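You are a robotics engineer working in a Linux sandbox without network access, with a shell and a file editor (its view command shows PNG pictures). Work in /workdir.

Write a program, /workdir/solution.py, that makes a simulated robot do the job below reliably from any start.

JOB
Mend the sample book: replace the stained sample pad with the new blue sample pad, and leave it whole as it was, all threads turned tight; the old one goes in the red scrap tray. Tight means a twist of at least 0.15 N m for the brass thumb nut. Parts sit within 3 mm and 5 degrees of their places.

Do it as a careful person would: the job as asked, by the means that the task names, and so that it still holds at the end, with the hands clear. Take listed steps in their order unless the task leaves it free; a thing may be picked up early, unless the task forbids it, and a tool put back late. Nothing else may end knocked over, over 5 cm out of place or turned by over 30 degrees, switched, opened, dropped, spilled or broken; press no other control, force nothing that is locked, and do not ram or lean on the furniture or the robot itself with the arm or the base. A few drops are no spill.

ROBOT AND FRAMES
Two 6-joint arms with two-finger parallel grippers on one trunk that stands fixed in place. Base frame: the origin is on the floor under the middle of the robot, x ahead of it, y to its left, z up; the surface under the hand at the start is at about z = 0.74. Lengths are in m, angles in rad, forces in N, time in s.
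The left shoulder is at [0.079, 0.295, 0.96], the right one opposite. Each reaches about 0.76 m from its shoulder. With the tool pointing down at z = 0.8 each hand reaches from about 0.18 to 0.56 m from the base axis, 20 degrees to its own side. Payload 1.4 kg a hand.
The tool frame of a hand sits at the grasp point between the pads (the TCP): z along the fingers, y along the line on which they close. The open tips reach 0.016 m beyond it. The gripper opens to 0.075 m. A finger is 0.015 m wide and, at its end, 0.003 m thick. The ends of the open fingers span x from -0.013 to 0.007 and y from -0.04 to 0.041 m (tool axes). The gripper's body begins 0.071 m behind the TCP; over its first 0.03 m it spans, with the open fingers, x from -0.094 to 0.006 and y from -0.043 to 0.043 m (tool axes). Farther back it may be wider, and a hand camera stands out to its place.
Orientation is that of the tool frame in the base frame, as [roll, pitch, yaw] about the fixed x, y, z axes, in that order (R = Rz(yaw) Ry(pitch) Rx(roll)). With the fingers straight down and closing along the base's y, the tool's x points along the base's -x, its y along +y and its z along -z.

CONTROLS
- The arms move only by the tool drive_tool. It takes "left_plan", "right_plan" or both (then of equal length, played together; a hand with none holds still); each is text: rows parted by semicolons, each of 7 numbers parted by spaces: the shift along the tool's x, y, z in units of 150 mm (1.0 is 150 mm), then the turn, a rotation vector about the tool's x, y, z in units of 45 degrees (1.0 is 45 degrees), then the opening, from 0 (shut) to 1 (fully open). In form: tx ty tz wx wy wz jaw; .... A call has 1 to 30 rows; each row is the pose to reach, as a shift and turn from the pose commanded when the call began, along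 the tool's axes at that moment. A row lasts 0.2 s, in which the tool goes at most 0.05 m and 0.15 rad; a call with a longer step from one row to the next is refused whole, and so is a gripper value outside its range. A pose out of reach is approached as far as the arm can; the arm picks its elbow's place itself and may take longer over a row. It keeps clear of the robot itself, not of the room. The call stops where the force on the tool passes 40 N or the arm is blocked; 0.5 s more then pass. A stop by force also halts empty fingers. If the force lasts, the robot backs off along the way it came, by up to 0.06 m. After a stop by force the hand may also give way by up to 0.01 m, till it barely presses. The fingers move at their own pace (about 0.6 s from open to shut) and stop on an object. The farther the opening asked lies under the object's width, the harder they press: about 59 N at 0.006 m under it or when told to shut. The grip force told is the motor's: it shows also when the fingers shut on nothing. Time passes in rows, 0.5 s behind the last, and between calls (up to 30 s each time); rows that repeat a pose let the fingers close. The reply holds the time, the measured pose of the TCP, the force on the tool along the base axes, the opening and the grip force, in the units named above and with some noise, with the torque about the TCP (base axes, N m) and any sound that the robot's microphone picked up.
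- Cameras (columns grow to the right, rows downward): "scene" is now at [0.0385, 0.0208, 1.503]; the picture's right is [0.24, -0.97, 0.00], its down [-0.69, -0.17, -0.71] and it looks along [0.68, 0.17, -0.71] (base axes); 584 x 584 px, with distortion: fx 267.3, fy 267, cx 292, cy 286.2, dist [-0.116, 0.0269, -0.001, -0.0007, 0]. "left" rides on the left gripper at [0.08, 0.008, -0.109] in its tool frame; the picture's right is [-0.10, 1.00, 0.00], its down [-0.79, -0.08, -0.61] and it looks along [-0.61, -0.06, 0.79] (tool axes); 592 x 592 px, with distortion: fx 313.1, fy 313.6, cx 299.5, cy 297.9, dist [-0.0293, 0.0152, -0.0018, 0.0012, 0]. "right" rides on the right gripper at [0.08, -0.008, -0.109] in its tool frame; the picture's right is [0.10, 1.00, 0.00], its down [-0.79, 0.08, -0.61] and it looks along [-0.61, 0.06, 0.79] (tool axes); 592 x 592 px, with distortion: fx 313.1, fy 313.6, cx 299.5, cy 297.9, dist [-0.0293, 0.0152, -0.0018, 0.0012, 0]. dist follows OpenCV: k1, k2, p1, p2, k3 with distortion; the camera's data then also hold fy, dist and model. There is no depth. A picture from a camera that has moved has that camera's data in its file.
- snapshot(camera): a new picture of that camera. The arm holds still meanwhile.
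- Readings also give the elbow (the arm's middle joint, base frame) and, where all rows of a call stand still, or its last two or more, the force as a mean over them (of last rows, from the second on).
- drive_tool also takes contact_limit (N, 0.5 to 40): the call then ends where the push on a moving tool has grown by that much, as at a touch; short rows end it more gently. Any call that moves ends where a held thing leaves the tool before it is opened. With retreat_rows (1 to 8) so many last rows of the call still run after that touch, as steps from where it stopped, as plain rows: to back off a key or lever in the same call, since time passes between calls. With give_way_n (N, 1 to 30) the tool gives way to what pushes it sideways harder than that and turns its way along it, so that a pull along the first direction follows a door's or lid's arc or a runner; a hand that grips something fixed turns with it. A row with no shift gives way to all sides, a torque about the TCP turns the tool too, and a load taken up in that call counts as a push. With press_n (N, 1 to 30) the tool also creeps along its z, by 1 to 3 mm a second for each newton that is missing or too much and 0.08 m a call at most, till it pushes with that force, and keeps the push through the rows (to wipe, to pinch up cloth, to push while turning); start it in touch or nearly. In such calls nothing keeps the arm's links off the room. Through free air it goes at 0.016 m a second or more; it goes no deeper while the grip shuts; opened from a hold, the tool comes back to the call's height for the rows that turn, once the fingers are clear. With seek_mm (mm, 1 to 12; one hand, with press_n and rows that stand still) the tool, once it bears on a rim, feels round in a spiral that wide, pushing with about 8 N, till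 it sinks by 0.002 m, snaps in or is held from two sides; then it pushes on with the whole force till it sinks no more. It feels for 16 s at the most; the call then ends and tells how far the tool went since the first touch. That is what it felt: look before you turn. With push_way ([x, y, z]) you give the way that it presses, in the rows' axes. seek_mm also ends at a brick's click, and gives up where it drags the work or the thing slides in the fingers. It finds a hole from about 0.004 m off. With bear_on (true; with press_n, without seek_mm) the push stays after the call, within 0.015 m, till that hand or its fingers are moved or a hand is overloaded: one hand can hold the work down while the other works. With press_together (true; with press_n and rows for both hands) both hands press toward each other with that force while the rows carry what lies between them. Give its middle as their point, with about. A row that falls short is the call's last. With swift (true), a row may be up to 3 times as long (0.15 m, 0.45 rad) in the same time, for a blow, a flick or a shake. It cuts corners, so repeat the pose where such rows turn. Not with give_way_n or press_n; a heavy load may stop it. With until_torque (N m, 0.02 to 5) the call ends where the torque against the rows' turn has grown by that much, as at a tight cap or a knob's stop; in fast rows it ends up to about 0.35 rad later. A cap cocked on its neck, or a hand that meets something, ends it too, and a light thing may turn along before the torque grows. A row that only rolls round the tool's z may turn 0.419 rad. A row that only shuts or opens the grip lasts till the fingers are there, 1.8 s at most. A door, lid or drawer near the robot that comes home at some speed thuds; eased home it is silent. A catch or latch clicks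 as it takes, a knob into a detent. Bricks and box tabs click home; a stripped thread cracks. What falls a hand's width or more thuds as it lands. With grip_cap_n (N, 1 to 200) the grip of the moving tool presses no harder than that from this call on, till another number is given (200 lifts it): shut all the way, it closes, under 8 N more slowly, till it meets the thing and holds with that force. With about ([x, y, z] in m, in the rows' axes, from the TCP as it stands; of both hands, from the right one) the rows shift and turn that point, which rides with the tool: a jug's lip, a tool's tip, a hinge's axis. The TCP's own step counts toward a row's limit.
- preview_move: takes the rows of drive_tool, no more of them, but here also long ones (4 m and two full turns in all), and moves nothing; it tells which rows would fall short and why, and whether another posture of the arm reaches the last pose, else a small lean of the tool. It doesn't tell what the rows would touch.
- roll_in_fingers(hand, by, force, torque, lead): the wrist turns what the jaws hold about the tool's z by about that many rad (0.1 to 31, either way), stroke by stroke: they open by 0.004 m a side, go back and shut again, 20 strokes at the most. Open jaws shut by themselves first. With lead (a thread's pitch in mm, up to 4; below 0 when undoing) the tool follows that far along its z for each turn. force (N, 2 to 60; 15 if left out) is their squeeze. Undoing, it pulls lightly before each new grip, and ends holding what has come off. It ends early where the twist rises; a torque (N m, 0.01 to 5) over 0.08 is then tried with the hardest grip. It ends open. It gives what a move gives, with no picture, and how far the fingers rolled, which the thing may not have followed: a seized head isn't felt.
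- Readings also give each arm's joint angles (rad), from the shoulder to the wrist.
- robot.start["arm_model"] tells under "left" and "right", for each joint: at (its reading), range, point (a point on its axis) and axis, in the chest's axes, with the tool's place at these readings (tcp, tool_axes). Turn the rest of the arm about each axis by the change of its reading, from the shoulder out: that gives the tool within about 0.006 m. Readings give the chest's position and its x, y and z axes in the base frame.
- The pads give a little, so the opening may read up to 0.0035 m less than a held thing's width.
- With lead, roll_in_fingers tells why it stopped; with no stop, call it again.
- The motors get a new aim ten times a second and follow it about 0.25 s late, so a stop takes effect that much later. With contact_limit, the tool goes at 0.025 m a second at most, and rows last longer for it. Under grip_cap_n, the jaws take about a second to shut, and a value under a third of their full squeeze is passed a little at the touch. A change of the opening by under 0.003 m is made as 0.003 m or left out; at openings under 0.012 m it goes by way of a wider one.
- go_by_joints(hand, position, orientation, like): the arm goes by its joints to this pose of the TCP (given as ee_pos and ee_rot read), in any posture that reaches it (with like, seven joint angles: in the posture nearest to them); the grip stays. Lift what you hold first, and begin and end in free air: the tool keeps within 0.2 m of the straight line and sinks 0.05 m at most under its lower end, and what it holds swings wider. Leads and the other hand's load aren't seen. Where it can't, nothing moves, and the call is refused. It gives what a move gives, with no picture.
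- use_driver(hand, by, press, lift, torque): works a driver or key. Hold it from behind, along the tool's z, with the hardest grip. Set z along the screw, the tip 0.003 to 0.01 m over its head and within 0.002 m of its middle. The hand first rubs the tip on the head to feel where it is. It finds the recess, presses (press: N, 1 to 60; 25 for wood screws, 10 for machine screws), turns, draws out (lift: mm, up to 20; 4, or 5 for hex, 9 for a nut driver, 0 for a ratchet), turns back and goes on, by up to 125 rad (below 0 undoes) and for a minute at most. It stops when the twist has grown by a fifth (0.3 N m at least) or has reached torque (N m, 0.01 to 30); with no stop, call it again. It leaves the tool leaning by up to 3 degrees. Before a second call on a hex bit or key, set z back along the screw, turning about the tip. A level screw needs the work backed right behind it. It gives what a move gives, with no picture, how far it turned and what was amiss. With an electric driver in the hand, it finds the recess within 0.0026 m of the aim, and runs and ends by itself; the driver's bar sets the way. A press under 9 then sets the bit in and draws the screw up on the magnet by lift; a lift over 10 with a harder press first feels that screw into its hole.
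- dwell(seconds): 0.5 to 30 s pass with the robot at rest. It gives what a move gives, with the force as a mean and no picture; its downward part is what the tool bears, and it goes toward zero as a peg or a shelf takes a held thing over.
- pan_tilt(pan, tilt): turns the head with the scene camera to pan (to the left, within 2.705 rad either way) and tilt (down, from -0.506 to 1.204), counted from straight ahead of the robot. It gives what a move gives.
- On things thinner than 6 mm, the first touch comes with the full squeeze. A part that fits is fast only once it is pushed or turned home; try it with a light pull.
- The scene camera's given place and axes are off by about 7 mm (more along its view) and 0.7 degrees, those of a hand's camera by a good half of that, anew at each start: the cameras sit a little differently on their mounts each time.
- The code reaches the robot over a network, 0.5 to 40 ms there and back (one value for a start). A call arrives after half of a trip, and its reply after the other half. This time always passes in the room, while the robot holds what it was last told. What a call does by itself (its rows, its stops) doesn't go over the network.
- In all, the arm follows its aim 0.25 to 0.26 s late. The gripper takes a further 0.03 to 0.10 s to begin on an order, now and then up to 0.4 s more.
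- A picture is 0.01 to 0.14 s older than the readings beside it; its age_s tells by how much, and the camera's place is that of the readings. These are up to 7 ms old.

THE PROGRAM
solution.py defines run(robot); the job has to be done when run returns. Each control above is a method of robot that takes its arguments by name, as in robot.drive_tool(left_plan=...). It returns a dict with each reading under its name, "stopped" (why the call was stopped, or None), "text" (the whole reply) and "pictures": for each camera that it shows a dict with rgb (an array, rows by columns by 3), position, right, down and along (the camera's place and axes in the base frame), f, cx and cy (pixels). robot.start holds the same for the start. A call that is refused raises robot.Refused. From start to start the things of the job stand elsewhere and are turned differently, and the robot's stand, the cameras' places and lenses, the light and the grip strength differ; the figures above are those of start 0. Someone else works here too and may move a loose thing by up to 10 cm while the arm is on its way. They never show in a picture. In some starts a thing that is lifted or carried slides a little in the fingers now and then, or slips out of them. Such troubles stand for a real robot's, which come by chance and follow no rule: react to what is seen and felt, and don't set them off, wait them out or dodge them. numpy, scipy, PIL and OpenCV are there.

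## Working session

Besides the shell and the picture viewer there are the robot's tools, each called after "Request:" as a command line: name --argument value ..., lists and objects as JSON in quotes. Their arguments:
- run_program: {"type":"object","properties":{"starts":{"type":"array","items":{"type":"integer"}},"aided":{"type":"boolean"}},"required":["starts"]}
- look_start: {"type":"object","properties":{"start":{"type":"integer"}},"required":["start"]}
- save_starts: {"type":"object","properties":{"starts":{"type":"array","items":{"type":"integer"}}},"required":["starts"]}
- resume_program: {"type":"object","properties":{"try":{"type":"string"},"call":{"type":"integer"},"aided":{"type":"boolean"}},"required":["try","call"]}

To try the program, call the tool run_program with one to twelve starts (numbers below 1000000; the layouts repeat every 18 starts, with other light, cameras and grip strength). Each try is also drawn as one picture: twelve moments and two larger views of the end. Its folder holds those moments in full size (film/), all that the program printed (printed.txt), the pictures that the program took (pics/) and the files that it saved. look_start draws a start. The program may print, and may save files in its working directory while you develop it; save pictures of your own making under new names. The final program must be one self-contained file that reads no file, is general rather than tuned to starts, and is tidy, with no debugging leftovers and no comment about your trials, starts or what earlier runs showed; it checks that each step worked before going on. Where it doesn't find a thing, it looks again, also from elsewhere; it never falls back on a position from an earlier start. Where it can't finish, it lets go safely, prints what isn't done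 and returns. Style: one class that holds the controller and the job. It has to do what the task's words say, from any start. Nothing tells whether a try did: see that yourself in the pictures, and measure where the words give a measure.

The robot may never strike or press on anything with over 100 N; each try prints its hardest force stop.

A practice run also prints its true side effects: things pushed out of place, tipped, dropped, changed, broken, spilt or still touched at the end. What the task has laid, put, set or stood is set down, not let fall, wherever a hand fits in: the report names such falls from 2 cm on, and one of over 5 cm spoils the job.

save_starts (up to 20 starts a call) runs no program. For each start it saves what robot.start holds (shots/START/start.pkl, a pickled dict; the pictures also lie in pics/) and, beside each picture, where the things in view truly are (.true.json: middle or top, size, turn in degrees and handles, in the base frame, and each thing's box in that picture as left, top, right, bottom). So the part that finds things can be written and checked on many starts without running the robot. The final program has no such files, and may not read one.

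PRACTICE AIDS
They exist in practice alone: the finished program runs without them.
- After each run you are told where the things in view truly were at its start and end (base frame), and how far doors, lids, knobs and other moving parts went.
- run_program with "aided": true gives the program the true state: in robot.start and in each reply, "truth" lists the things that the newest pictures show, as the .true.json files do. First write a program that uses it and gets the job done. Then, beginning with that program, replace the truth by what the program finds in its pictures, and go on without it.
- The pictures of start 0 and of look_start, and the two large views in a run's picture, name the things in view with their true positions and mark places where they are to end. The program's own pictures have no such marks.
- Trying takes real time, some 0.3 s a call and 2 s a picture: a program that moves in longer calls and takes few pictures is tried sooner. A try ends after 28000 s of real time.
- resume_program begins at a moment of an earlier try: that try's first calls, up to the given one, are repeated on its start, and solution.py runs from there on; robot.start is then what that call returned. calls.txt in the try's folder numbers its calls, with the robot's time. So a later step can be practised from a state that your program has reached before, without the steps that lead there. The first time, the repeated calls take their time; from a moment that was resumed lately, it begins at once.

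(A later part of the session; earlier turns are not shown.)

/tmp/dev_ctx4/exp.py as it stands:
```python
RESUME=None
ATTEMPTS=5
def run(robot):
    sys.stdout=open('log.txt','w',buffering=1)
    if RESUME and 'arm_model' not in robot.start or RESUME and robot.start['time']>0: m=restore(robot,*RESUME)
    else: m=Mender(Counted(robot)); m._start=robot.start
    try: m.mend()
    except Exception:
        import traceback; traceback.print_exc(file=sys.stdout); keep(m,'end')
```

```bash
cd /workdir; cat dev/p4_job.py
```

```text
    # ------------------------------------------------------------ the book

    def slide_book(self, *route):
        """Slide the book along a route of poses, as far as the arm reaches."""
        book = self.book
        for short in np.arange(0, 0.045, 0.005):
            poses = route[:-1] + (self.nearer(route[-1], short),)
            grips = (grip for grip in grips_on(book) if self.possible(book.pose @ grip, book)
                     and all(self.reachable(pose @ grip) for pose in poses))
            grip = next(grips, None)
            if grip is not None:
                break
        else:
            return self.rake(book)
        self.close_on(book, grip, 2 * COVER[1], 40)
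        grip = inv(levelled(book.pose, TABLE)) @ self.hand()
        self.move(*(raised(pose @ grip, 0.003) for pose in poses), step=0.008)
        self.settle(poses[-1] @ grip, (0.001, 0.001, 0.004))
        self.move(shifted(self.arm.aim, 0.7 * (self.hand() - self.arm.aim)[:3, 3]))
        book.pose = poses[-1]
        self.let_go()
        self.move(raised(self.arm.aim, 0.05), step=0.01)

    def book_is_at(self, pose, distance, angle):
        return apart(self.book.pose, pose) < distance and abs(wrap(yaw_of(self.book.pose) - yaw_of(pose))) < angle

    def choose_bench(self):
        """A place that the book can slide to, where it lies across the arm and the wrist turns freely over it."""
        book, bearing = self.book, self.bearing(self.book.pose)
        near, body = self.ahead(np.clip(bearing, -0.45, -0.25), 0.34), points_in([corners_of(book)])
        across = np.pi / 2 * np.sign(wrap(yaw_of(book.pose) - bearing))

        def cost(bench):
            route = [shifted(book.pose, share * (bench - book.pose)[:3, 3]) for share in np.linspace(0.15, 1, 9)]
            points = np.vstack([apply(pose, body) for pose in route + [bench]])
            room = min([gap_to(other, points).min() for other in self.others(book)] + [0.02])
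            return norm(bench[:3, 3] - near) - 5 * room

        spots = islice(self.free_spots(book, near, [self.bearing(frame(near)) + across]), 150)
        bench = min(spots, key=cost, default=frame(near))
        return upright(bench[:3, 3], self.bearing(bench) + across)

    def fetch_book(self):
        """See that the book lies on the bench."""
        self.use(self.left)
        for _ in range(5):
            self.find(self.book)
            if self.bench is None:
                self.home, self.bench = levelled(self.book.pose, TABLE), self.choose_bench()
            if self.book_is_at(self.bench, 0.025, 0.25):
                return
            self.slide_book(upright(self.bench[:3, 3], yaw_of(self.book.pose)), self.bench)
        raise Setback("the book can't be brought within reach")

    def return_book(self):
        self.use(self.left)
        self.find(self.book)
        for _ in range(3):
            if not self.book_is_at(self.home, 0.003, 0.04):
                self.slide_book(upright((*self.book.pose[:2, 3], TABLE), yaw_of(self.home)), self.home)
                self.find(self.book)
        if not self.book_is_at(self.home, 0.045, 0.3):
            raise Setback("the book isn't back in its place")

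    def take_off(self, part):
        """Lift the uppermost part off the posts and lay it on the table."""
        self.fetch_book()
        seat = frame((0, 0, part.seat))
        self.close_on(self.book, seat @ self.high_grip(part, self.book.pose @ seat), 2 * part.size[1])
        self.note_book(self.stack[:-1], ())
        self.lift_off(part, self.book.pose @ seat)

    def high_grip(self, part, pose):
        """A grip on a part at pose that keeps off what lies under it; the cover is wider than that."""
        depth = 0.0085 if part is self.cover else 0.007
        for grip in grips_on(part):
            if self.reachable(pose @ grip):
                return raised(grip, part.size[2] - depth - part.hold)
        raise Setback(f"the {part.name} can't be gripped on the book")

    def lift_off(self, part, pose):
        """Draw a gripped part straight up, see that the book stays behind, and lay the part on the table."""
        self.take_up(part, pose)
        start = self.arm.aim
        clear = raised(start, max(0.012, TABLE + POST_TOP + 0.016 - pose[2, 3]))
        self.move(clear, step=0.003)
        if part not in self.nuts:
            self.peek()
        view = self.view_past_load()
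        try:
            self.track(self.book, view)
        except Setback:
            self.move(clear, start, step=0.005)
            self.let_go()
            part.astray = True
            raise
        self.put_aside()
        self.find(part)

    def peek(self):
        """Carry the held part to where the book shows beside it."""
        aside = frame((0.02 * np.sign(self.load[1, 1]), -0.022, POST_TOP + 0.015))
        self.carry(levelled(self.book.pose, TABLE) @ aside @ inv(self.load))

    def put_on(self, part):
        """Pick a part up by its middle and thread it on the posts."""
        self.fetch_book()
        self.pick_squarely(part)
        self.peek()
        self.track(self.book, self.view_past_load())
        pose = levelled(self.book.pose) @ frame((0, 0, POST_TOP + 0.003)) @ inv(self.load)
        self.move(raised(pose, 0.008), pose, step=0.008)
        self.settle(pose, (0.0005, 0.0005, 0.003))
        self.rock_down(self.book.pose[2, 3] + part.seat)
        self.let_go()
        self.note_book(self.stack + [part], ())
        self.find(self.book)

    def rock_down(self, floor):
        """Let the held part sink to the height floor under a light touch, rocking it so that it doesn't catch."""
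        centre, beat, stuck = self.arm.aim, 0, 0
        pivot, height = (centre @ self.load)[:3, 3], (self.hand() @ self.load)[2, 3]
        while height > floor + 0.0015:
            radius, top, path = min(0.002 + 0.0007 * stuck, 0.005), self.hand()[2, 3] - 0.001, []
            for share in np.linspace(0, 1, 22):
                beat += 1
                sway = radius * np.sin(0.55 * beat) * np.array([np.cos(0.13 * beat), np.sin(0.13 * beat), 0])
                turn = (0, 0, 0.015 * np.sin(0.37 * beat)) + min(stuck, 2) * 0.012 * np.sin(0.2 * beat) * centre[:3, 1]
                pose = frame(pivot + sway, turn) @ frame(-pivot) @ centre
                path.append(at_height(pose, top - share * (0.002 if stuck else 0.004)))
            self.drive(path)
            before, height = height, (self.hand() @ self.load)[2, 3]
            stuck = stuck + 1 if before - height < 0.001 else 0
            print(f'   rock {(height - floor) * 1e3:.1f}')  #DBG
            if stuck > 1 and height < floor + 0.0035:
                break
            if stuck > 14 or beat > 1000:
                raise Setback(f"the {self.held.name} doesn't go down on the posts")

    # ------------------------------------------------------------ the nuts

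    def reach_for_nut(self, post, rise, roll):
        """Bring the fingers round the nut on a post with the wrist rolled; return the nut's pose."""
        rise = np.clip(rise, 0, THREAD)
        foot = frame(POSTS[post] + (0, 0, NUT_SEAT + rise))
        heading = self.bearing(self.book.pose @ foot) + roll - yaw_of(self.book.pose)
        grip = foot @ hand_pose((0, 0, 0.006 - 0.7 * rise + TIP), heading)
        if norm((self.book.pose @ grip - self.arm.aim)[:3, 3]) < 0.02:
            self.move(self.book.pose @ grip)
            self.settle(self.book.pose @ grip)
        self.reach_for(self.book, grip, 2 * NUT_RADIUS)
        return self.book.pose @ foot

    def shut_on_nut(self, post, force):
        try:
            self.shut_on(2 * NUT_RADIUS, force)
        except Setback:
            self.note_book(self.stack, self.posts - {post})
            self.nuts[post].pose, self.nuts[post].astray = self.book.pose @ frame(POSTS[post] + (0, 0, NUT_SEAT)), True
            raise

    def roll_nut(self, post, by, drift=np.zeros(3)):
        """Roll the hand down a nut's thread, or up if by is negative.

        Returns the wrist's effort, friction included, from how far it trails its command.
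        """
        arm, start, count = self.arm, self.arm.aim, int(np.ceil(abs(by) / 0.135))
        self.drive([shifted(start @ upright((0, 0, LEAD * by * share), by * share), share * drift)
                    for share in np.arange(1, count + 1) / count])
        self.screwed[post] += by
        return np.sign(by) * STIFFNESS[5] * (joints_for(arm, self.reading())[0] - joints_for(arm, arm.sent)[0])[5]

    def spin_nut(self, post, by, rise, place):
        """Turn a loose nut by a whole stroke, keeping the book from wandering off its place; return the nut's pose."""
        foot = self.reach_for_nut(post, rise, by / 2)
        self.shut_on_nut(post, 30)
        before = self.hand()
        drift = (apply(place, POSTS[post]) - self.arm.aim[:3, 3]) * (1, 1, 0)
        self.roll_nut(post, by, drift.clip(-0.004, 0.004))
        self.book.pose = shifted(self.book.pose, (self.hand() - before)[:3, 3] * (1, 1, 0))
        show(self, '   spin')  #DBG
        return self.hand() @ inv(before) @ foot

    def wrench(self, post, by, push):
        """Turn a seated nut step by step, pressing on it so that the book doesn't turn along.

        It ends early when the nut is tight, the book turns or the fingers slip. Returns the
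        greatest twist that the nut took, and by how much harder to press the next time.
        """
        way = np.sign(by)
        self.reach_for_nut(post, 0, by / 2 - self.screwed[post] % FLAT)
        self.roll_nut(post, -way * 0.27)
        idle = np.mean([self.roll_nut(post, way * 0.09) for _ in range(3)])
        self.shut_on_nut(post, 200)
        self.bear_down(push)
        start, yaw, height = self.screwed[post], yaw_of(self.book.pose), self.hand()[2, 3]
        twists, harder = [], 0
        while abs(self.screwed[post] - start) < abs(by) - 0.01 and not harder and way * max(twists + [0]) < TIGHT:
            twists.append(self.roll_nut(post, way * FLAT / (2 if twists and twists[-1] < 0.1 else 4)) - idle)
            show(self, f'   wrench {self.screwed[post]:.1f} {twists[-1]:.3f} idle {idle:.3f}')  #DBG
            if twists[-1] > 0.15:
                self.track(self.book)
            if self.hand()[2, 3] < height - 0.0025:
                harder = -4
            elif abs(wrap(yaw_of(self.book.pose) - yaw)) > 0.09:
                harder = 5
        self.roll_nut(post, -way * 0.02)
        self.let_go()
        return max(twists), harder

    def unscrew(self, post):
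        """Turn a nut off its post and lay it on the table."""
        self.fetch_book()
        push = 18
        for _ in range(5):
            harder = self.wrench(post, -3 * FLAT, push)[1]
            push += harder
            if not harder:
                break
        else:
            raise Setback("the thumb nut doesn't come loose")
        place = self.book.pose
        for stroke in range(11):
            if stroke:
                self.let_go()
            pose = self.spin_nut(post, -STROKE, LEAD * STROKE * stroke, place)
        self.set_jaws(0)
        self.note_book(self.stack, self.posts - {post})
        self.lift_off(self.nuts[post], pose)

    def start_nut(self, post):
        """Set a nut on the cover, where its place is seen exactly, and from there on its post."""
        nut, book = self.nuts[post], self.book
        self.pick_squarely(nut)
        heading = yaw_of(book.pose) + (0 if post else np.pi)
        rest = apply(levelled(book.pose, TABLE), (0, 0.012, NUT_SEAT))
        self.set_down(upright(rest, heading - heading_of(inv(self.load))), book)
        grip = hand_pose((0, 0, nut.hold + TIP), heading - yaw_of(nut.pose))
        self.close_on(nut, grip, 2 * NUT_RADIUS)
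        view = self.hand_view()
        self.track(book, view)
        nut.pose = levelled(nut.pose, (book.pose @ frame((0, 0.012, NUT_SEAT)))[2, 3])
        self.track(nut, view)
        floor = nut.pose[2, 3]
        self.held, self.load, nut.pose = nut, inv(view.hand) @ nut.pose, None
        print('   nut in hand', self.load[:3, 3] * 1e3, floor)  #DBG
        self.move(raised(self.arm.aim, 0.018), step=0.004)
        for peck in range(16):
            miss = 0.0006 * np.sqrt(peck) * np.array([np.cos(2.4 * peck), np.sin(2.4 * peck), 0])
            goal = np.r_[apply(book.pose, POSTS[post] + (0, 0, POST_TOP) + miss)[:2], floor + 0.0105]
            pose = shifted(self.arm.aim, goal - (self.arm.aim @ self.load)[:3, 3])
            self.move(at_height(self.arm.aim, pose[2, 3] + 0.005), raised(pose, 0.005), pose, step=0.006)
            self.settle(pose, (0.0003, 0.0003, 0.0012), 8)
            show(self, f'   hover {(self.hand() - pose)[:3, 3] * 1e3}')  #DBG
            start, axis = self.arm.aim, (self.arm.aim @ self.load)[:3, 3]
            depth = start[2, 3] - pose[2, 3] + 0.009
            self.drive([upright(axis - (0, 0, depth * min(1, beat / 10)), 0.06 * np.sin(beat * np.pi / 3.5))
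                        @ frame(-axis) @ start for beat in range(1, 15)])
            height = (self.hand() @ self.load)[2, 3] - floor
            show(self, f'   peck {peck} {height * 1e3:.1f} {(self.hand() - pose)[:2, 3] * 1e3}')  #DBG
            if height < 0.0062:
                break
        else:
            raise Setback("the thumb nut doesn't go on its post")
        self.let_go()
        self.screwed[post] = 0.0
        self.note_book(self.stack, self.posts | {post})

    def screw_down(self, post):
        """Spin a nut down until it is near its seat."""
        place = self.book.pose
        while self.screwed[post] < 8.5 * STROKE:
            self.spin_nut(post, STROKE, THREAD - LEAD * self.screwed[post], place)
            self.let_go()

    def tighten(self, post):
        push = 18
        for _ in range(14):
            greatest, harder = self.wrench(post, 5 * FLAT, push)
            if greatest > (TIGHT_ENOUGH if harder else TIGHT):
                return
            push = np.clip(push + harder, 10, 28)
        raise Setback("the thumb nut doesn't get tight")

    # ------------------------------------------------------------ the job

    def tray_spots(self, pad):
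        """Poses of a pad on the tray's floor, the roomiest first."""
        tray, corners = self.tray, corners_of(pad)
        poses = [levelled(tray.pose, TABLE) @ upright((x, y, TRAY_WALL), yaw) for x, y, yaw in product(
            np.linspace(-0.06, 0.06, 9), np.linspace(-0.042, 0.042, 7), np.arange(24) * np.pi / 12)]
        rooms = [(TRAY[:2] - np.abs(apply(inv(tray.pose) @ pose, corners)[:, :2])).min() - TRAY_WALL for pose in poses]
        return [poses[index] for index in np.argsort(rooms)[::-1] if rooms[index] > 0.008]

    def lies_in_tray(self, pad):
        return (np.abs(apply(inv(self.tray.pose) @ pad.pose, corners_of(pad))) < TRAY).all()

    def scrap(self):
        """Lay the stained pad in the tray, with the arm that is nearer to it."""
        if self.tray.pose is None:
            self.find(self.tray)
        arm = self.right if self.tray.pose[1, 3] < 0.02 else self.left
        if arm is self.right and self.old.pose[1, 3] > 0.06:
            self.use(self.left)
            grip, goal = self.plan_carry(self.old, self.rest_spots)
            self.pick(self.old, grip)
            self.set_down(goal)
        self.use(arm)
        if not arm.calibrated:
            self.find(self.old)
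            self.calibrate_joints(self.old)
        self.find(self.tray)
        if not self.lies_in_tray(self.old) or self.choose_grip(self.old, self.tray_spots(self.old)):
            grip, goal = self.plan_carry(self.old, self.tray_spots)
            self.pick(self.old, grip)
            self.set_down(goal, self.tray)
            self.find(self.tray)
        self.find(self.old)
        self.scrapped = self.lies_in_tray(self.old)
        if not self.scrapped:
            raise Setback("the stained pad doesn't lie in the tray")

    def get_ready(self):
        for self.arm in (self.right, self.left):
            self.park()
            self.calibrate_mount()
        self.find(self.book)
        self.calibrate_joints(self.book)
        views = self.survey()
        for thing in (self.tray, self.board, self.new):
            thing.pose = next((match.pose for match in self.matches_in(views, thing)), None)
        self.fetch_book()
        self.calibrate_joints(self.book)

    def work(self):
        """Do what is left of the job."""
        if self.bench is None:
            self.get_ready()
        for thing in self.things:
            if thing.astray:
                self.retrieve(thing)
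        if self.new not in self.stack:
            while self.posts:
                self.unscrew(max(self.posts))
            while self.old in self.stack:
                self.take_off(self.stack[-1])
            if not self.scrapped:
                self.scrap()
            self.put_on(self.new)
        if self.cover not in self.stack:
            self.put_on(self.cover)
        if not self.tight:
            for post in (0, 1):
                self.fetch_book()
                if post not in self.posts:
                    self.start_nut(post)
                self.screw_down(post)
            for post in (1, 0, 1, 0):       # each nut eases the other as it squeezes the pads
                self.tighten(post)
            self.tight = True
        self.return_book()
        self.park()

    # ------------------------------------------------------------ setbacks

    def free_hand(self):
        """Lay down or let go of what is in the fingers, rise, and tell the robot exactly where to be."""
        arm = self.arm
        if self.held:
            self.held.astray = True
            self.put_aside()
        self.let_go()
        self.move(withdrawn(arm.aim, max(0, TABLE + 0.1 - arm.aim[2, 3])), step=0.01)
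        self.park()
        with suppress(self.robot.Refused):
            self.state = self.robot.go_by_joints(
                hand=arm.side, position=arm.sent[:3, 3].tolist(), like=self.read("joint angles"),
                orientation=Rotation.from_matrix(arm.sent[:3, :3]).as_euler("xyz").tolist())
        self.set_jaws(OPEN)

    def is_back_on(self, part):
        """Whether a part that was astray sits on the posts; if so, it counts as in the book."""
        place = inv(self.book.pose) @ part.pose
        if part in self.nuts:
            post = self.nuts.index(part)
            if apart(place, frame(POSTS[post])) < 0.003 and place[2, 3] < POST_TOP - 0.001 and tilt_of(place) < 0.1:
                self.note_book(self.stack, self.posts | {post})
        elif norm(place[:3, 3] - (0, 0, part.seat)) < 0.003 and norm(twist(place)[3:]) < 0.06:
            self.note_book(self.stack + [part], ())
        return not part.astray

    def retrieve(self, part):
        """Find a part that is astray, and regrip it until it lies on the table the right way up."""
        for _ in range(8):
            self.use(self.right if self.right.calibrated and part is self.old and part.pose[1, 3] < 0.03 else self.left)
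            self.find(part)
            if not part.astray or self.is_back_on(part):
                return
            tilt, height = tilt_of(part.pose), part.pose[2, 3] - TABLE
            floor = min(part.floors, key=lambda floor: abs(height - floor))
            if tilt < 0.07 and abs(height - floor) < 0.008:
                part.pose, part.astray = levelled(part.pose, TABLE + floor), False
                return
            choice = self.righting_grip(part) if tilt > part.most_tilt and part in self.nuts else self.choose_grip(
                part, self.rest_spots(part))
            if choice:
                self.pick(part, choice[0])
                self.set_down(choice[1])
                part.astray = part in self.nuts     # a nut may topple as it is let go
            else:
                self.bring_into_the_open(part)
        raise Setback(f"the {part.name} can't be laid flat")

    def righting_grip(self, nut):
        """A grip on a nut that isn't upright, and a pose from which it settles as near upright as may be."""
        swing, lie = grips_round(nut, (-0.53, 0.79)), nut.pose
        spots = [spot for spot in self.rest_spots(nut) if all(self.possible(spot @ grip, nut) for grip in swing)][:8]
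        for tilt, way, spin in product((0.15, 0.35, 1.57, 1.77, 1.87, np.pi), (1, -1), np.arange(12) * FLAT):
            nut.pose = lie @ upright((0, 0, 0), spin)
            height = NUT_RADIUS * np.sin(tilt) + NUT_HEIGHT / 2 * abs(np.cos(tilt)) - 0.001
            attitude = frame((0, 0, height), (0, way * tilt, 0)) @ frame((0, 0, -NUT_HEIGHT / 2))
            choice = abs(nut.pose[2, 1]) < 0.2 and self.choose_grip(nut, [spot @ attitude for spot in spots], grips_round)
            if choice:
                return choice
        return None

    def mend(self):
        for attempt in range(ATTEMPTS + 1):
            try:
                if attempt:
                    self.free_hand()
                if attempt < ATTEMPTS:
                    self.work()
                    print("The sample book is mended.")
                    return
            except (Setback, self.robot.Refused) as trouble:
                print(f"Setback: {trouble}.")
                import traceback; print('SETBACK', self.robot.n, [f'{f.name}:{f.lineno}' for f in traceback.extract_tb(trouble.__traceback__) if f.name != 'g']); keep(self, f'setback{attempt}')  #DBG
        steps = {"the stained pad isn't in the tray": self.scrapped, "the blue pad isn't in": self.new in self.stack,
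                 "the cover isn't on": self.cover in self.stack, "the nuts haven't been tightened": self.tight}
        print("Not done:", "; ".join(step for step, done in steps.items() if not done) or "the book isn't put back")
```

```bash
cd /workdir; cat dev/dbg.py dev/exp.py; cat dev/sb.sh; cat dev/ed.py
```

```text
# ======== development only
import sys, pickle
np.set_printoptions(precision=4, suppress=True, linewidth=200)
_fit = fit_edges; _n=[0]
def draw_fit(view,pose,shape,guess=None,S=2):
    im=cv2.resize(view.rgb,None,fx=S,fy=S,interpolation=cv2.INTER_CUBIC).clip(0,255).astype(np.uint8)
    for P,good,bad in ((guess,(255,255,0),(255,255,0)),(pose,(0,255,0),(255,0,255))):
        e=edge_profiles(view,P,shape,3) if P is not None else None
        if e is None: continue
        w=(e.peaks*(np.abs(e.offsets)<=.5)).max(1)
        for uv,k in zip(e.pixels,w):
            cv2.polylines(im,[((((uv[1:-1] if P is pose else uv[[3,3]])+.5)*S-.5)*16).astype(np.int32)],False,good if k>.08 else bad,1,cv2.LINE_AA,4)
    return im
def fit_edges(view,guess,shape,doubt):
    f=_fit(view,guess,shape,doubt); _n[0]+=1
    name=shape.__qualname__.split('_')[0]
    d=twist(inv(guess)@f.pose)
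    pickle.dump(dict(view=Record(**{**vars(view),'rgb':None,'hidden':None if view.hidden is None else cv2.imencode('.png',view.hidden)[1]}),guess=guess,doubt=doubt,name=name,fn=shape.__qualname__.split('.')[0],args=dict(zip(shape.__code__.co_freevars,[c.cell_contents for c in shape.__closure__ or ()])) if name!='finger' else None,pose=f.pose),open(f'fit{_n[0]:03d}.pkl','wb'))
    print(f'    fit{_n[0]:03d} {name} share {f.share:.2f} n {f.count:.0f} at',(f.pose[:3,3]*1e3).round(1),f'{np.degrees(yaw_of(f.pose)):.1f} moved',(d[:3]*1e3).round(1),np.degrees(d[3:]).round(1))
    return f
def truth(m,names=None):
    T=sorted([t for t in m.state.get('truth',[]) if 'centre' in t and t['name'][:5] not in('green',) and t['name'][:6]!='red sa'],key=lambda t:norm(t['centre']-m.hand()[:3,3]+[0,0,.012]))[:1]
    T+=[t for t in m.state.get('truth',[]) if t['name']=='sample book']
    return ' | '.join(f"{t['name'][:5]} {[round(c*1e3) for c in t['centre']]} {t['yaw']:.0f} {t['tilt']}" for t in T)
def true_pose(m,name,k=0):
    t=[t for t in m.state['truth'] if t['name']==name][k]
    return upright(t['centre'][:2]+[t['foot_top_z'][0]],np.radians(t['yaw']))
def show(m,tag,names=('sample book','brass thumb nut')):
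    h=m.hand(); l=m.state
    print(tag,f"t{l['time']:.0f}",(h[:3,3]*1e3).round(1),'e',((h-m.arm.aim)[:3,3]*1e3).round(1),f'{np.degrees(wrap(heading_of(h)-heading_of(m.arm.aim))):.1f}','Fz',m.read('contact_force')[2],'Tz',m.read('ft_torque')[2],'o',m.read('opening'),m.read('grip_force'),l['stopped'] or '',{k:v for k,v in l.items() if 'sound' in k or 'hear' in k} or '',truth(m,names))
class Counted:
    def __init__(s,robot): s.r=robot; s.n=0; s.start=robot.start; s.Refused=robot.Refused
    def __getattr__(s,k):
        def f(**kw):
            out=getattr(s.r,k)(**kw); s.n+=1
            snd=[l for l in out['text'].split('\n') if l.strip() and not l.startswith(('time','left_','right_','chest','head pan','left joints','right joints','stops so far','stopped in','hardest press')) and k not in('snapshot','preview_move')]
            if out.get('stopped') or snd: print('   !!',s.n,k,out.get('stopped'),snd)
            return out
        return f
SIMPLE=('table_end','load','free','inland','home','bench','screwed','tight','scrapped','left','right')
def checkpoint(m,name):
    m.move(m.arm.aim); ix=lambda t:[o is t for o in m.things+[m.green]].index(True)
    pickle.dump(dict(start=m._start,simple={k:getattr(m,k) for k in SIMPLE},poses=[t.pose for t in m.things],astray=[t.astray for t in m.things],stack=[ix(t) for t in m.stack],posts=m.posts,side=m.arm.side,n=m.robot.n),open(f'ck_{m.robot.n}.pkl','wb')); print('CHECKPOINT',name,m.robot.n,f"t{m.state['time']:.0f}")
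def restore(robot,run,n):
    d=pickle.load(open(f'/workdir/runs/{run}/ck_{n}.pkl','rb'))
    m=Mender(Record(start=d['start'])); m._start=d['start']; vars(m).update(d['simple']); m.arm=getattr(m,d['side'])
    m.note_book([(m.things+[m.green])[i] for i in d['stack']],d['posts'])
    for t,p in zip(m.things,d['poses']): t.pose=p
    for t,a in zip(m.things,d.get('astray',())): t.astray=a
    m.robot=Counted(robot); m.robot.n=n; m.state=robot.start
    return m
_stage=['']
def _wrap(name,ck):
    f=getattr(Mender,name)
    def g(m,*a,**k):
        tag=name+' '+' '.join(str(getattr(x,'name',x)) for x in a if isinstance(x,(int,Record)))
        if ck: _stage[0]=tag
        if (ck or name=='retrieve') and not m.held: checkpoint(m,tag)
        else: print(' >',tag,m.robot.n)
        return f(m,*a,**k)
    setattr(Mender,name,g)
for _k in 'unscrew take_off scrap put_on start_nut screw_down tighten return_book'.split(): _wrap(_k,True)
for _k in 'free_hand retrieve find survey slide_book pick set_down rake drag_clear calibrate_joints lift_off'.split(): _wrap(_k,False)
_hv=Mender.hand_view; _pic=[0]
def hand_view(m):
    v=_hv(m); _pic[0]+=1; v.pic=_pic[0]; return v
Mender.hand_view=hand_view
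_sj=Mender.set_jaws
def set_jaws(m,o,*a):
    _sj(m,o,*a); show(m,'   shut' if o==0 else '   open')
Mender.set_jaws=set_jaws
def keep(m,name,**more):
    v=m.hand_view(); pickle.dump(dict(view=Record(**{**vars(v),'rgb':v.rgb.astype(np.uint8)}),truth=m.state.get('truth'),read=m.reading(),**more),open(f'v_{name}.pkl','wb'))
    cv2.imwrite(f'v_{name}.png',v.rgb[...,::-1].astype(np.uint8)); return v
_drive=Mender.drive; _lag=open('lag.txt','w',buffering=1)
def drive(m,path,**o):
    ok=_drive(m,path,**o); l=m.state
    print(*np.r_[m.robot.n,joints_for(m.arm,m.arm.sent)[0],joints_for(m.arm,m.reading())[0],m.read('contact_force'),m.read('ft_torque'),m.read('joint angles')].round(5),file=_lag); return ok
Mender.drive=drive
_kv=[0]
def keep_views(m,thing,views):
    _kv[0]+=1; key={'first nut':'brass','second nut':'brass','cover':'front'}.get(thing.name,thing.name[:4])
    T=[t for t in m.state.get('truth',[]) if t['name'].startswith(key) and 'centre' in t]
    print('      solid%d truth'%_kv[0],[([round(c*1e3) for c in t['centre']],t['yaw'],t['tilt']) for t in T])
    pickle.dump(dict(views=[Record(**{**vars(v),'rgb':None,'hidden':cv2.imencode('.png',v.hidden)[1]}) for v in [m.without_twins(v,thing) for v in views]],name=thing.name,size=thing.size,patches=[tuple(p) for p in thing.patches],pose=thing.pose,inland=m.inland,truth=T),open(f'solid{_kv[0]}.pkl','wb'))
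DROPS=0; _rng=np.random.default_rng(); _left={}
_carry=Mender.carry
def carry(m,goal):
    """practice: let the load fall somewhere on the way"""
    key=(m.held.name,_stage[0]); _left.setdefault(key,DROPS)
    if _left[key]<=0: return _carry(m,goal)
    real=m.drive
    def fake(path,**o):
        del m.drive
        h=np.array([(p@m.load)[2,3]-TABLE for p in path]); step=norm(np.diff([p[:3,3] for p in [m.arm.aim]+path],axis=0),axis=1)
        w=(h>0.028)*step
        if w.sum()<0.02: return real(path,**o)
        _left[key]-=1; k=_rng.choice(len(path),p=w/w.sum()); thing=m.held; load=m.load; k0=max(0,k-3)
        if k0: real(path[:k0])
        m.held=None; m.arm.jaw=min(OPEN,2*thing.size[1]+.012)
        real(path[k0:k+2]); print('DROP',thing.name,((m.hand()@load)[:3,3]*1e3).round(),'book',(apply(inv(m.book.pose),(m.hand()@load)[:3,3])*1e3).round())
        m.arm.jaw=0; real([m.arm.aim]); m.held=thing; m.check_load(); raise Setback('practice drop was caught again')
    m.drive=fake
    return _carry(m,goal)
Mender.carry=carry
RESUME=None
DROPS=0
def run(robot):
    sys.stdout=open('log.txt','w',buffering=1)
    if RESUME and 'arm_model' not in robot.start or RESUME and robot.start['time']>0: m=restore(robot,*RESUME)
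    else: m=Mender(Counted(robot)); m._start=robot.start
    try: m.mend()
    except Exception:
        import traceback; traceback.print_exc(file=sys.stdout); keep(m,'end')
#!/bin/sh
# sb.sh BATCH : setbacks other than slips, per run
for r in /workdir/runs/$1_*; do echo "== $(basename $r) drops $(grep -c ^DROP $r/log.txt) slips $(grep -c 'Setback.*slipped' $r/log.txt) drags $(grep -c '> drag_clear' $r/log.txt) rakes $(grep -c '> rake' $r/log.txt) surveys $(grep -c '> survey' $r/log.txt) $(grep 'mended\|Not done\|Error' $r/log.txt | cut -c1-60)"; grep "^Setback" $r/log.txt | grep -v slipped | cut -c10-110 | uniq -c; done
def sub(f,a,b,n=1):
    f=f'/workdir/dev/{f}.py'; s=open(f).read(); assert s.count(a)>=1,(f,a); assert n==0 or s.count(a)==n,(f,a,s.count(a)); open(f,'w').write(s.replace(a,b))
def fn(f,name,text):
    """replace the function or method name"""
    import re
    f=f'/workdir/dev/{f}.py'; s=open(f).read(); m=re.search(r'^( *)def '+name+r'\(',s,re.M); assert m,name
    e=re.compile(r'\n\n+(?= {0,%d}\S)|\n*\Z'%len(m[1])).search(s,m.end())
    open(f,'w').write(s[:m.start()]+text.strip('\n')+s[e.start():] if text else s[:m.start()]+s[e.end():])
```

```bash
cd /workdir; cat dev/p2_vis.py
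```

```text
# ---------------------------------------------------------------- cameras

def view_of(picture):
    axes = np.array([picture["right"], picture["down"], picture["along"]]).T
    return Record(pose=frame(picture["position"], Rotation.from_matrix(axes).as_rotvec()),
                  rgb=np.asarray(picture["rgb"], np.float32), hidden=None,
                  focus=np.array([picture["f"], picture.get("fy", picture["f"])]),
                  centre=np.array([picture["cx"], picture["cy"]]),
                  dist=np.array(picture.get("dist", np.zeros(5)), float))


def project(view, points, pose=np.eye(4)):
    """The pixels of points that are given in the frame pose."""
    seen = apply(inv(view.pose) @ pose, points)
    x, y = np.moveaxis(seen[..., :2] / np.maximum(seen[..., 2:], 1e-3), -1, 0)
    k1, k2, p1, p2, k3 = view.dist
    r = np.minimum(x * x + y * y, 4)
    gain = 1 + r * (k1 + r * (k2 + r * k3))
    return np.stack([x * gain + 2 * p1 * x * y + p2 * (r + 2 * x * x),
                     y * gain + 2 * p2 * x * y + p1 * (r + 2 * y * y)], -1) * view.focus + view.centre


def sample(image, pixels):
    grid = pixels.reshape(-1, pixels.shape[-2], 2).astype(np.float32)
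    values = cv2.remap(image, grid, None, cv2.INTER_LINEAR, borderMode=cv2.BORDER_REPLICATE)
    return values.reshape(pixels.shape[:-1] + image.shape[2:])


def in_sight(view, pixels):
    rows, columns = view.rgb.shape[:2]
    inside = (pixels > 3).all(-1) & (pixels < [columns - 4, rows - 4]).all(-1)
    return inside if view.hidden is None else inside & (sample(view.hidden, pixels) == 0)


def box_corners(low, high):
    return np.array([[x, y, z] for x in (low[0], high[0]) for y in (low[1], high[1]) for z in (low[2], high[2])])


def hull_mask(view, pose, solids):
    """The pixels that convex solids hide, with a small margin."""
    mask = np.zeros(view.rgb.shape[:2], np.uint8)
    for corners in solids:
        cv2.fillConvexPoly(mask, cv2.convexHull(project(view, corners, pose).astype(np.int32)), 255)
    return cv2.dilate(mask, np.ones((7, 7), np.uint8))


def gripper_solids(opening):
    finger = np.vstack([FINGER, [[0.007, 0.023, -0.056], [0.007, 0, -0.056], [-0.09, 0, -0.056]]])
    half = opening / 2
    return [(finger + [0, half, 0]) * [1, side, 1] for side in (1, -1)] + [
        box_corners((-0.09, -half - 0.025, -0.15), (0.007, half + 0.025, -0.054))]


# ---------------------------------------------------------------- edge models

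def line(a, b, outward, kind, step=0.012):
    a, b = np.array(a, float), np.array(b, float)
    count = max(1, int(norm(b - a) / step + 0.3)) * PIECE
    points = a + np.arange(1, count + 1)[:, None] / (count + 1) * (b - a)
    return [(piece, np.tile(np.array(outward, float), (PIECE, 1)), kind) for piece in points.reshape(-1, PIECE, 3)]


def rectangle(half_x, y0, y1, z, kind):
    pieces = []
    for side, y in ((-1, y0), (1, y1)):
        pieces += line((-half_x, y, z), (half_x, y, z), (0, side, 0), kind)
        pieces += line((side * half_x, y0, z), (side * half_x, y1, z), (side, 0, 0), kind, 0.008)
    return pieces


def arc(centre, radius, kind, count, middle=0.0, span=2 * np.pi):
    angles = middle + span * ((np.arange(count * PIECE) + 0.5) / (count * PIECE) - 0.5)
    outward = np.stack([np.cos(angles), np.sin(angles), 0 * angles], -1).reshape(count, PIECE, 3)
    return [(centre + radius * piece, piece, kind) for piece in outward]


def facing_edges(eye, size, z):
    """The level edges at height z on those sides of a slab that face the eye."""
    (x, y, _), pieces = size, []
    for side in (1, -1):
        if side * eye[0] > x + 0.02:
            pieces += line((side * x, -y, z), (side * x, y, z), (side, 0, 0), PLAIN, 0.01)
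        if side * eye[1] > y + 0.02:
            pieces += line((-x, side * y, z), (x, side * y, z), (0, side, 0), PLAIN, 0.015)
    return pieces


def corner_edges(eye, size, z0, z1):
    """The upright edges of a slab that belong to its outline."""
    x, y, _ = size
    return [piece for a in (1, -1) for b in (1, -1) if (a * eye[0] > x) != (b * eye[1] > y)
            for piece in line((a * x, b * y, z0), (a * x, b * y, z1), (a, b, 0), PLAIN)]


def nut_edges(eye, foot):
    """A nut's bright chamfer, its far and near rims and its flanks."""
    toward = np.arctan2(eye[1] - foot[1], eye[0] - foot[0])
    low, high = foot + [0, 0, 0.0032], foot + [0, 0, 0.0122]
    pieces = (arc(high, NUT_RADIUS, LIGHT, 6, toward, 2.2) + arc(low, NUT_RADIUS, YELLOW, 5, toward, 3.0)
              + arc(high + [0, 0, 0.0007], NUT_RADIUS, YELLOW, 7, toward + np.pi, 3.0))
    for side in (1, -1):
        out = side * np.array([-np.sin(toward), np.cos(toward), 0])
        pieces += line(low + NUT_RADIUS * out, high + NUT_RADIUS * out, out, YELLOW)
    return pieces


def cover_edges(z):
    return (rectangle(COVER[0], -COVER[1], COVER[1], z, PLAIN)
            + rectangle(0.0503, -0.0233, -0.001, z + 0.0004, LIGHT))


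def model_of(pieces, knobs=()):
    points, outward, kinds = (np.array(column) for column in zip(*pieces))
    return Record(points=points, outward=outward, kinds=kinds, knobs=knobs)


def finger_model(opening):
    pieces = []
    for side in (1, -1):
        corners = (FINGER + [0, opening / 2, 0]) * [1, side, 1]
        for i, count in enumerate((4, 4, 2, 1, 4, 5)):
            outward = (0, -side, 0) if i < 3 else (1, 0, 1) if i == 3 else (0, side, 0)
            edge = line(corners[i], corners[i + 1], outward, DARK, norm(corners[i + 1] - corners[i]) / count)
            pieces += edge * (2 if i == 3 else 1)
    return lambda eye: model_of(pieces)


def book_model(top, nuts=(), tight=False):
    """The book stacked up to the height top, with nuts on the posts that are named."""
    def model(eye):
        pieces = cover_edges(top) if top > NUT_SEAT - 0.001 else rectangle(PAD[0], -PAD[1], PAD[1], top, PLAIN)
        pieces += facing_edges(eye, COVER, 0.0012) + facing_edges(eye, PAD, 0.0207)
        pieces += corner_edges(eye, PAD, COVER[2], min(top, COVER_SEAT))
        feet = [POSTS[post] + [0, 0, top] for post in nuts]
        for foot in feet:
            pieces += nut_edges(eye, foot)[11:18:2] if tight else []
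        return model_of(pieces, feet)
    return model


def hole_edges(z):
    return [piece for post in POSTS for piece in arc(post + [0, 0, z], 0.0033, DARK, 5)]


def outline(eye, size, hue, rounding=0.0):
    """The level edges that part a box from what lies round it in the picture."""
    (x, y, z), pieces = size, []
    for side in (1, -1):
        end, flank = (0 if side * eye[0] > x else z), (0 if side * eye[1] > y else z)
        pieces += line((side * x, rounding - y, end), (side * x, y - rounding, end), (side, 0, 0), hue, 0.008)
        pieces += line((rounding - x, side * y, flank), (x - rounding, side * y, flank), (0, side, 0), hue)
    return pieces


def pad_marks():
    """A pad's holes, and the edge of its binding strip."""
    x, _, z = PAD
    return hole_edges(z) + line((-x, STRIPE, z), (x, STRIPE, z), (0, 1, 0), PLAIN, 0.018)


def blue_pad_model(eye):
    return model_of(pad_marks() + outline(eye, PAD, BLUE))


def pale_pad_model(eye):
    return model_of(pad_marks() + rectangle(PAD[0], -PAD[1], PAD[1], PAD[2], PLAIN))


def tray_model(eye):
    return model_of(outline(eye, TRAY, RUDDY, 0.02))


def cover_model(eye):
    return model_of(cover_edges(COVER[2]) + hole_edges(COVER[2]))


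def nut_model(eye):
    return model_of(nut_edges(eye, np.zeros(3)))


# ---------------------------------------------------------------- edge fitting

def behind_nut(points, eye, foot):
    rays = points - eye
    rays = np.where(np.abs(rays) < 1e-9, 1e-9, rays)
    a = (foot - [NUT_RADIUS, NUT_RADIUS, 0] - eye) / rays
    b = (foot + [NUT_RADIUS, NUT_RADIUS, NUT_HEIGHT] - eye) / rays
    enter, leave = np.minimum(a, b).max(-1), np.maximum(a, b).min(-1)
    return (enter < leave) & (enter < 1) & (leave > 0)


def edge_profiles(view, pose, shape, reach):
    """How strongly the colour steps, up to reach pixels beside each visible piece of edge."""
    eye = (inv(pose) @ view.pose)[:3, 3]
    model = shape(eye)
    pixels = project(view, model.points, pose)
    visible = in_sight(view, pixels)
    for foot in model.knobs:
        visible &= ~behind_nut(model.points, eye, foot) | (model.kinds == YELLOW)[:, None]
    keep = visible.all(1)
    if keep.sum() < 4:
        return None
    points, outward, kinds, pixels = model.points[keep], model.outward[keep], model.kinds[keep], pixels[keep]
    normals = np.gradient(pixels, axis=1)[..., ::-1] * [-1, 1]
    normals /= norm(normals, axis=-1, keepdims=True) + 1e-9
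    away = project(view, points + 1e-4 * outward, pose) - pixels
    normals *= np.where((away * normals).sum(-1, keepdims=True) < 0, -1, 1)
    fine = 2 if reach < 10 else 1
    offsets = np.arange(-reach - 1, reach + 1.01, 1 / fine)
    colours = sample(view.rgb, pixels[:, :, None] + normals[:, :, None] * offsets[:, None]).mean(1)
    level = cv2.blur(colours, (4 * fine + 1, 1))[:, fine:-fine] if reach > 4 else colours.mean(1, keepdims=True)
    red, green, blue = np.moveaxis((colours[:, :-2 * fine] - colours[:, 2 * fine:]) / (level + 20), -1, 0)
    light, yellow = (red + green + blue) / 3, (red + green) / 2 - blue
    step = np.sqrt(light ** 2 + 4 * (red - green) ** 2 + 2 * yellow ** 2)
    slopes = [((project(view, points, pose @ frame(e[:3], e[3:])) - pixels) * normals).sum(-1).mean(1) / 1e-5
              for e in np.eye(6) * 1e-5]
    strength = np.choose(kinds[:, None], [step, light, -light, 1.3 * yellow, -1.3 * yellow, red - green]).clip(0)
    peaks = np.zeros_like(strength)
    middle = strength[:, 1:-1]
    peaks[:, 1:-1] = middle * ((middle >= strength[:, :-2]) & (middle > strength[:, 2:]))
    return Record(offsets=offsets[fine:-fine], strength=strength, peaks=peaks, kinds=kinds,
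                  slopes=np.stack(slopes, -1), pixels=pixels)


def best_shift(edges, moved, stiffness, scatter, blurs, count):
    """From many random poses, let the edges pull the model; return the shift that fits best."""
    label = (edges.kinds == LIGHT)[:, None]
    merit = edges.peaks ** 2 / (edges.peaks ** 2 + np.where(label, 0.3, 0.12) ** 2) * np.where(label, 2, 1)
    shifts = np.random.default_rng(0).standard_normal((count, 6)) @ np.linalg.cholesky(scatter).T
    shifts[0] = 0
    offsets, rows = edges.offsets, np.arange(len(merit))
    for blur in blurs:
        near = merit[:, None, :] * np.exp(-0.5 * ((offsets[:, None] - offsets) / blur) ** 2)
        pull, aim = near.max(-1), offsets[near.argmax(-1)]
        for last in (False, False, False, True):
            index = np.rint((shifts @ edges.slopes.T - offsets[0]) / (offsets[1] - offsets[0])).astype(int)
            inside = index.clip(0, len(offsets) - 1)
            weights = pull[rows, inside] * (index == inside)
            if not last:
                pulls = weights[..., None] * edges.slopes / blur ** 2
                total = (pulls * aim[rows, inside][..., None]).sum(1) - stiffness @ moved
                shifts = np.linalg.solve(pulls.transpose(0, 2, 1) @ edges.slopes + stiffness, total[..., None])[..., 0]
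    strain = np.einsum("ni,ij,nj->n", shifts + moved, stiffness, shifts + moved)
    return shifts[(weights.sum(1) - 0.3 * strain).argmax()]


def fit_edges(view, guess, shape, doubt):
    """The pose near guess at which shape matches the picture; doubt is guess's covariance.

    share is the part of the visible edges that match, count their number, and
    firmness the information that they give about the pose.
    """
    pose, stiffness = guess, inv(doubt)
    nothing = Record(pose=guess, share=0.0, count=0.0, firmness=np.zeros((6, 6)))
    edges = edge_profiles(view, pose, shape, 3)
    if edges is None:
        return nothing
    reach = int(np.clip(2.5 * np.sqrt(((edges.slopes @ doubt) * edges.slopes).sum(1).max()), 12, 60))
    narrow = inv(stiffness + np.diag(np.repeat([0.002, 0.03], 3) ** -2.0))
    for span, scatter, blurs, count in ((reach, doubt, (6, 3, 1.5), 400), (12, narrow, (3, 1.5, 1), 100),
                                        (6, narrow / 4, (1.5, 0.8), 40)):
        edges = edge_profiles(view, pose, shape, span)
        if edges is None:
            return nothing
        shift = best_shift(edges, twist(inv(guess) @ pose), stiffness, scatter, blurs, count)
        pose = pose @ frame(shift[:3], shift[3:])
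    for _ in range(4):
        edges = edge_profiles(view, pose, shape, 3)
        if edges is None:
            return nothing
        near = edges.peaks * np.exp(-0.5 * (edges.offsets / 1.5) ** 2)
        index = near.argmax(1).clip(1, len(edges.offsets) - 2)
        a, b, c = (edges.strength[np.arange(len(index)), index + k] for k in (-1, 0, 1))
        misses = edges.offsets[index] + 0.5 * (0.5 * (a - c) / np.minimum(a - 2 * b + c, -1e-9)).clip(-1, 1)
        merit = (near.max(1) > 0) * b ** 2 / (b ** 2 + 0.1 ** 2)
        shift, moved = np.zeros(6), twist(inv(guess) @ pose)
        for _ in range(4):
            weights = merit / (1 + ((misses - edges.slopes @ shift) / 0.7) ** 2) ** 2
            pulls = edges.slopes.T * weights / 0.4 ** 2
            shift = np.linalg.solve(pulls @ edges.slopes + stiffness, pulls @ misses - stiffness @ moved)
        pose = pose @ frame(shift[:3], shift[3:])
    return Record(pose=pose, share=weights.mean(), count=weights.sum(), firmness=pulls @ edges.slopes)


def doubt_of(across, height, tilt, yaw, about=(0, 0, 0)):
    """The covariance of a pose that may be shifted, and turned about a point of its own."""
    lever = np.eye(6)
    lever[:3, 3:] = np.cross(np.eye(3), about)
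    return lever @ np.diag(np.array([across, across, height, tilt, tilt, yaw]) ** 2) @ lever.T
```

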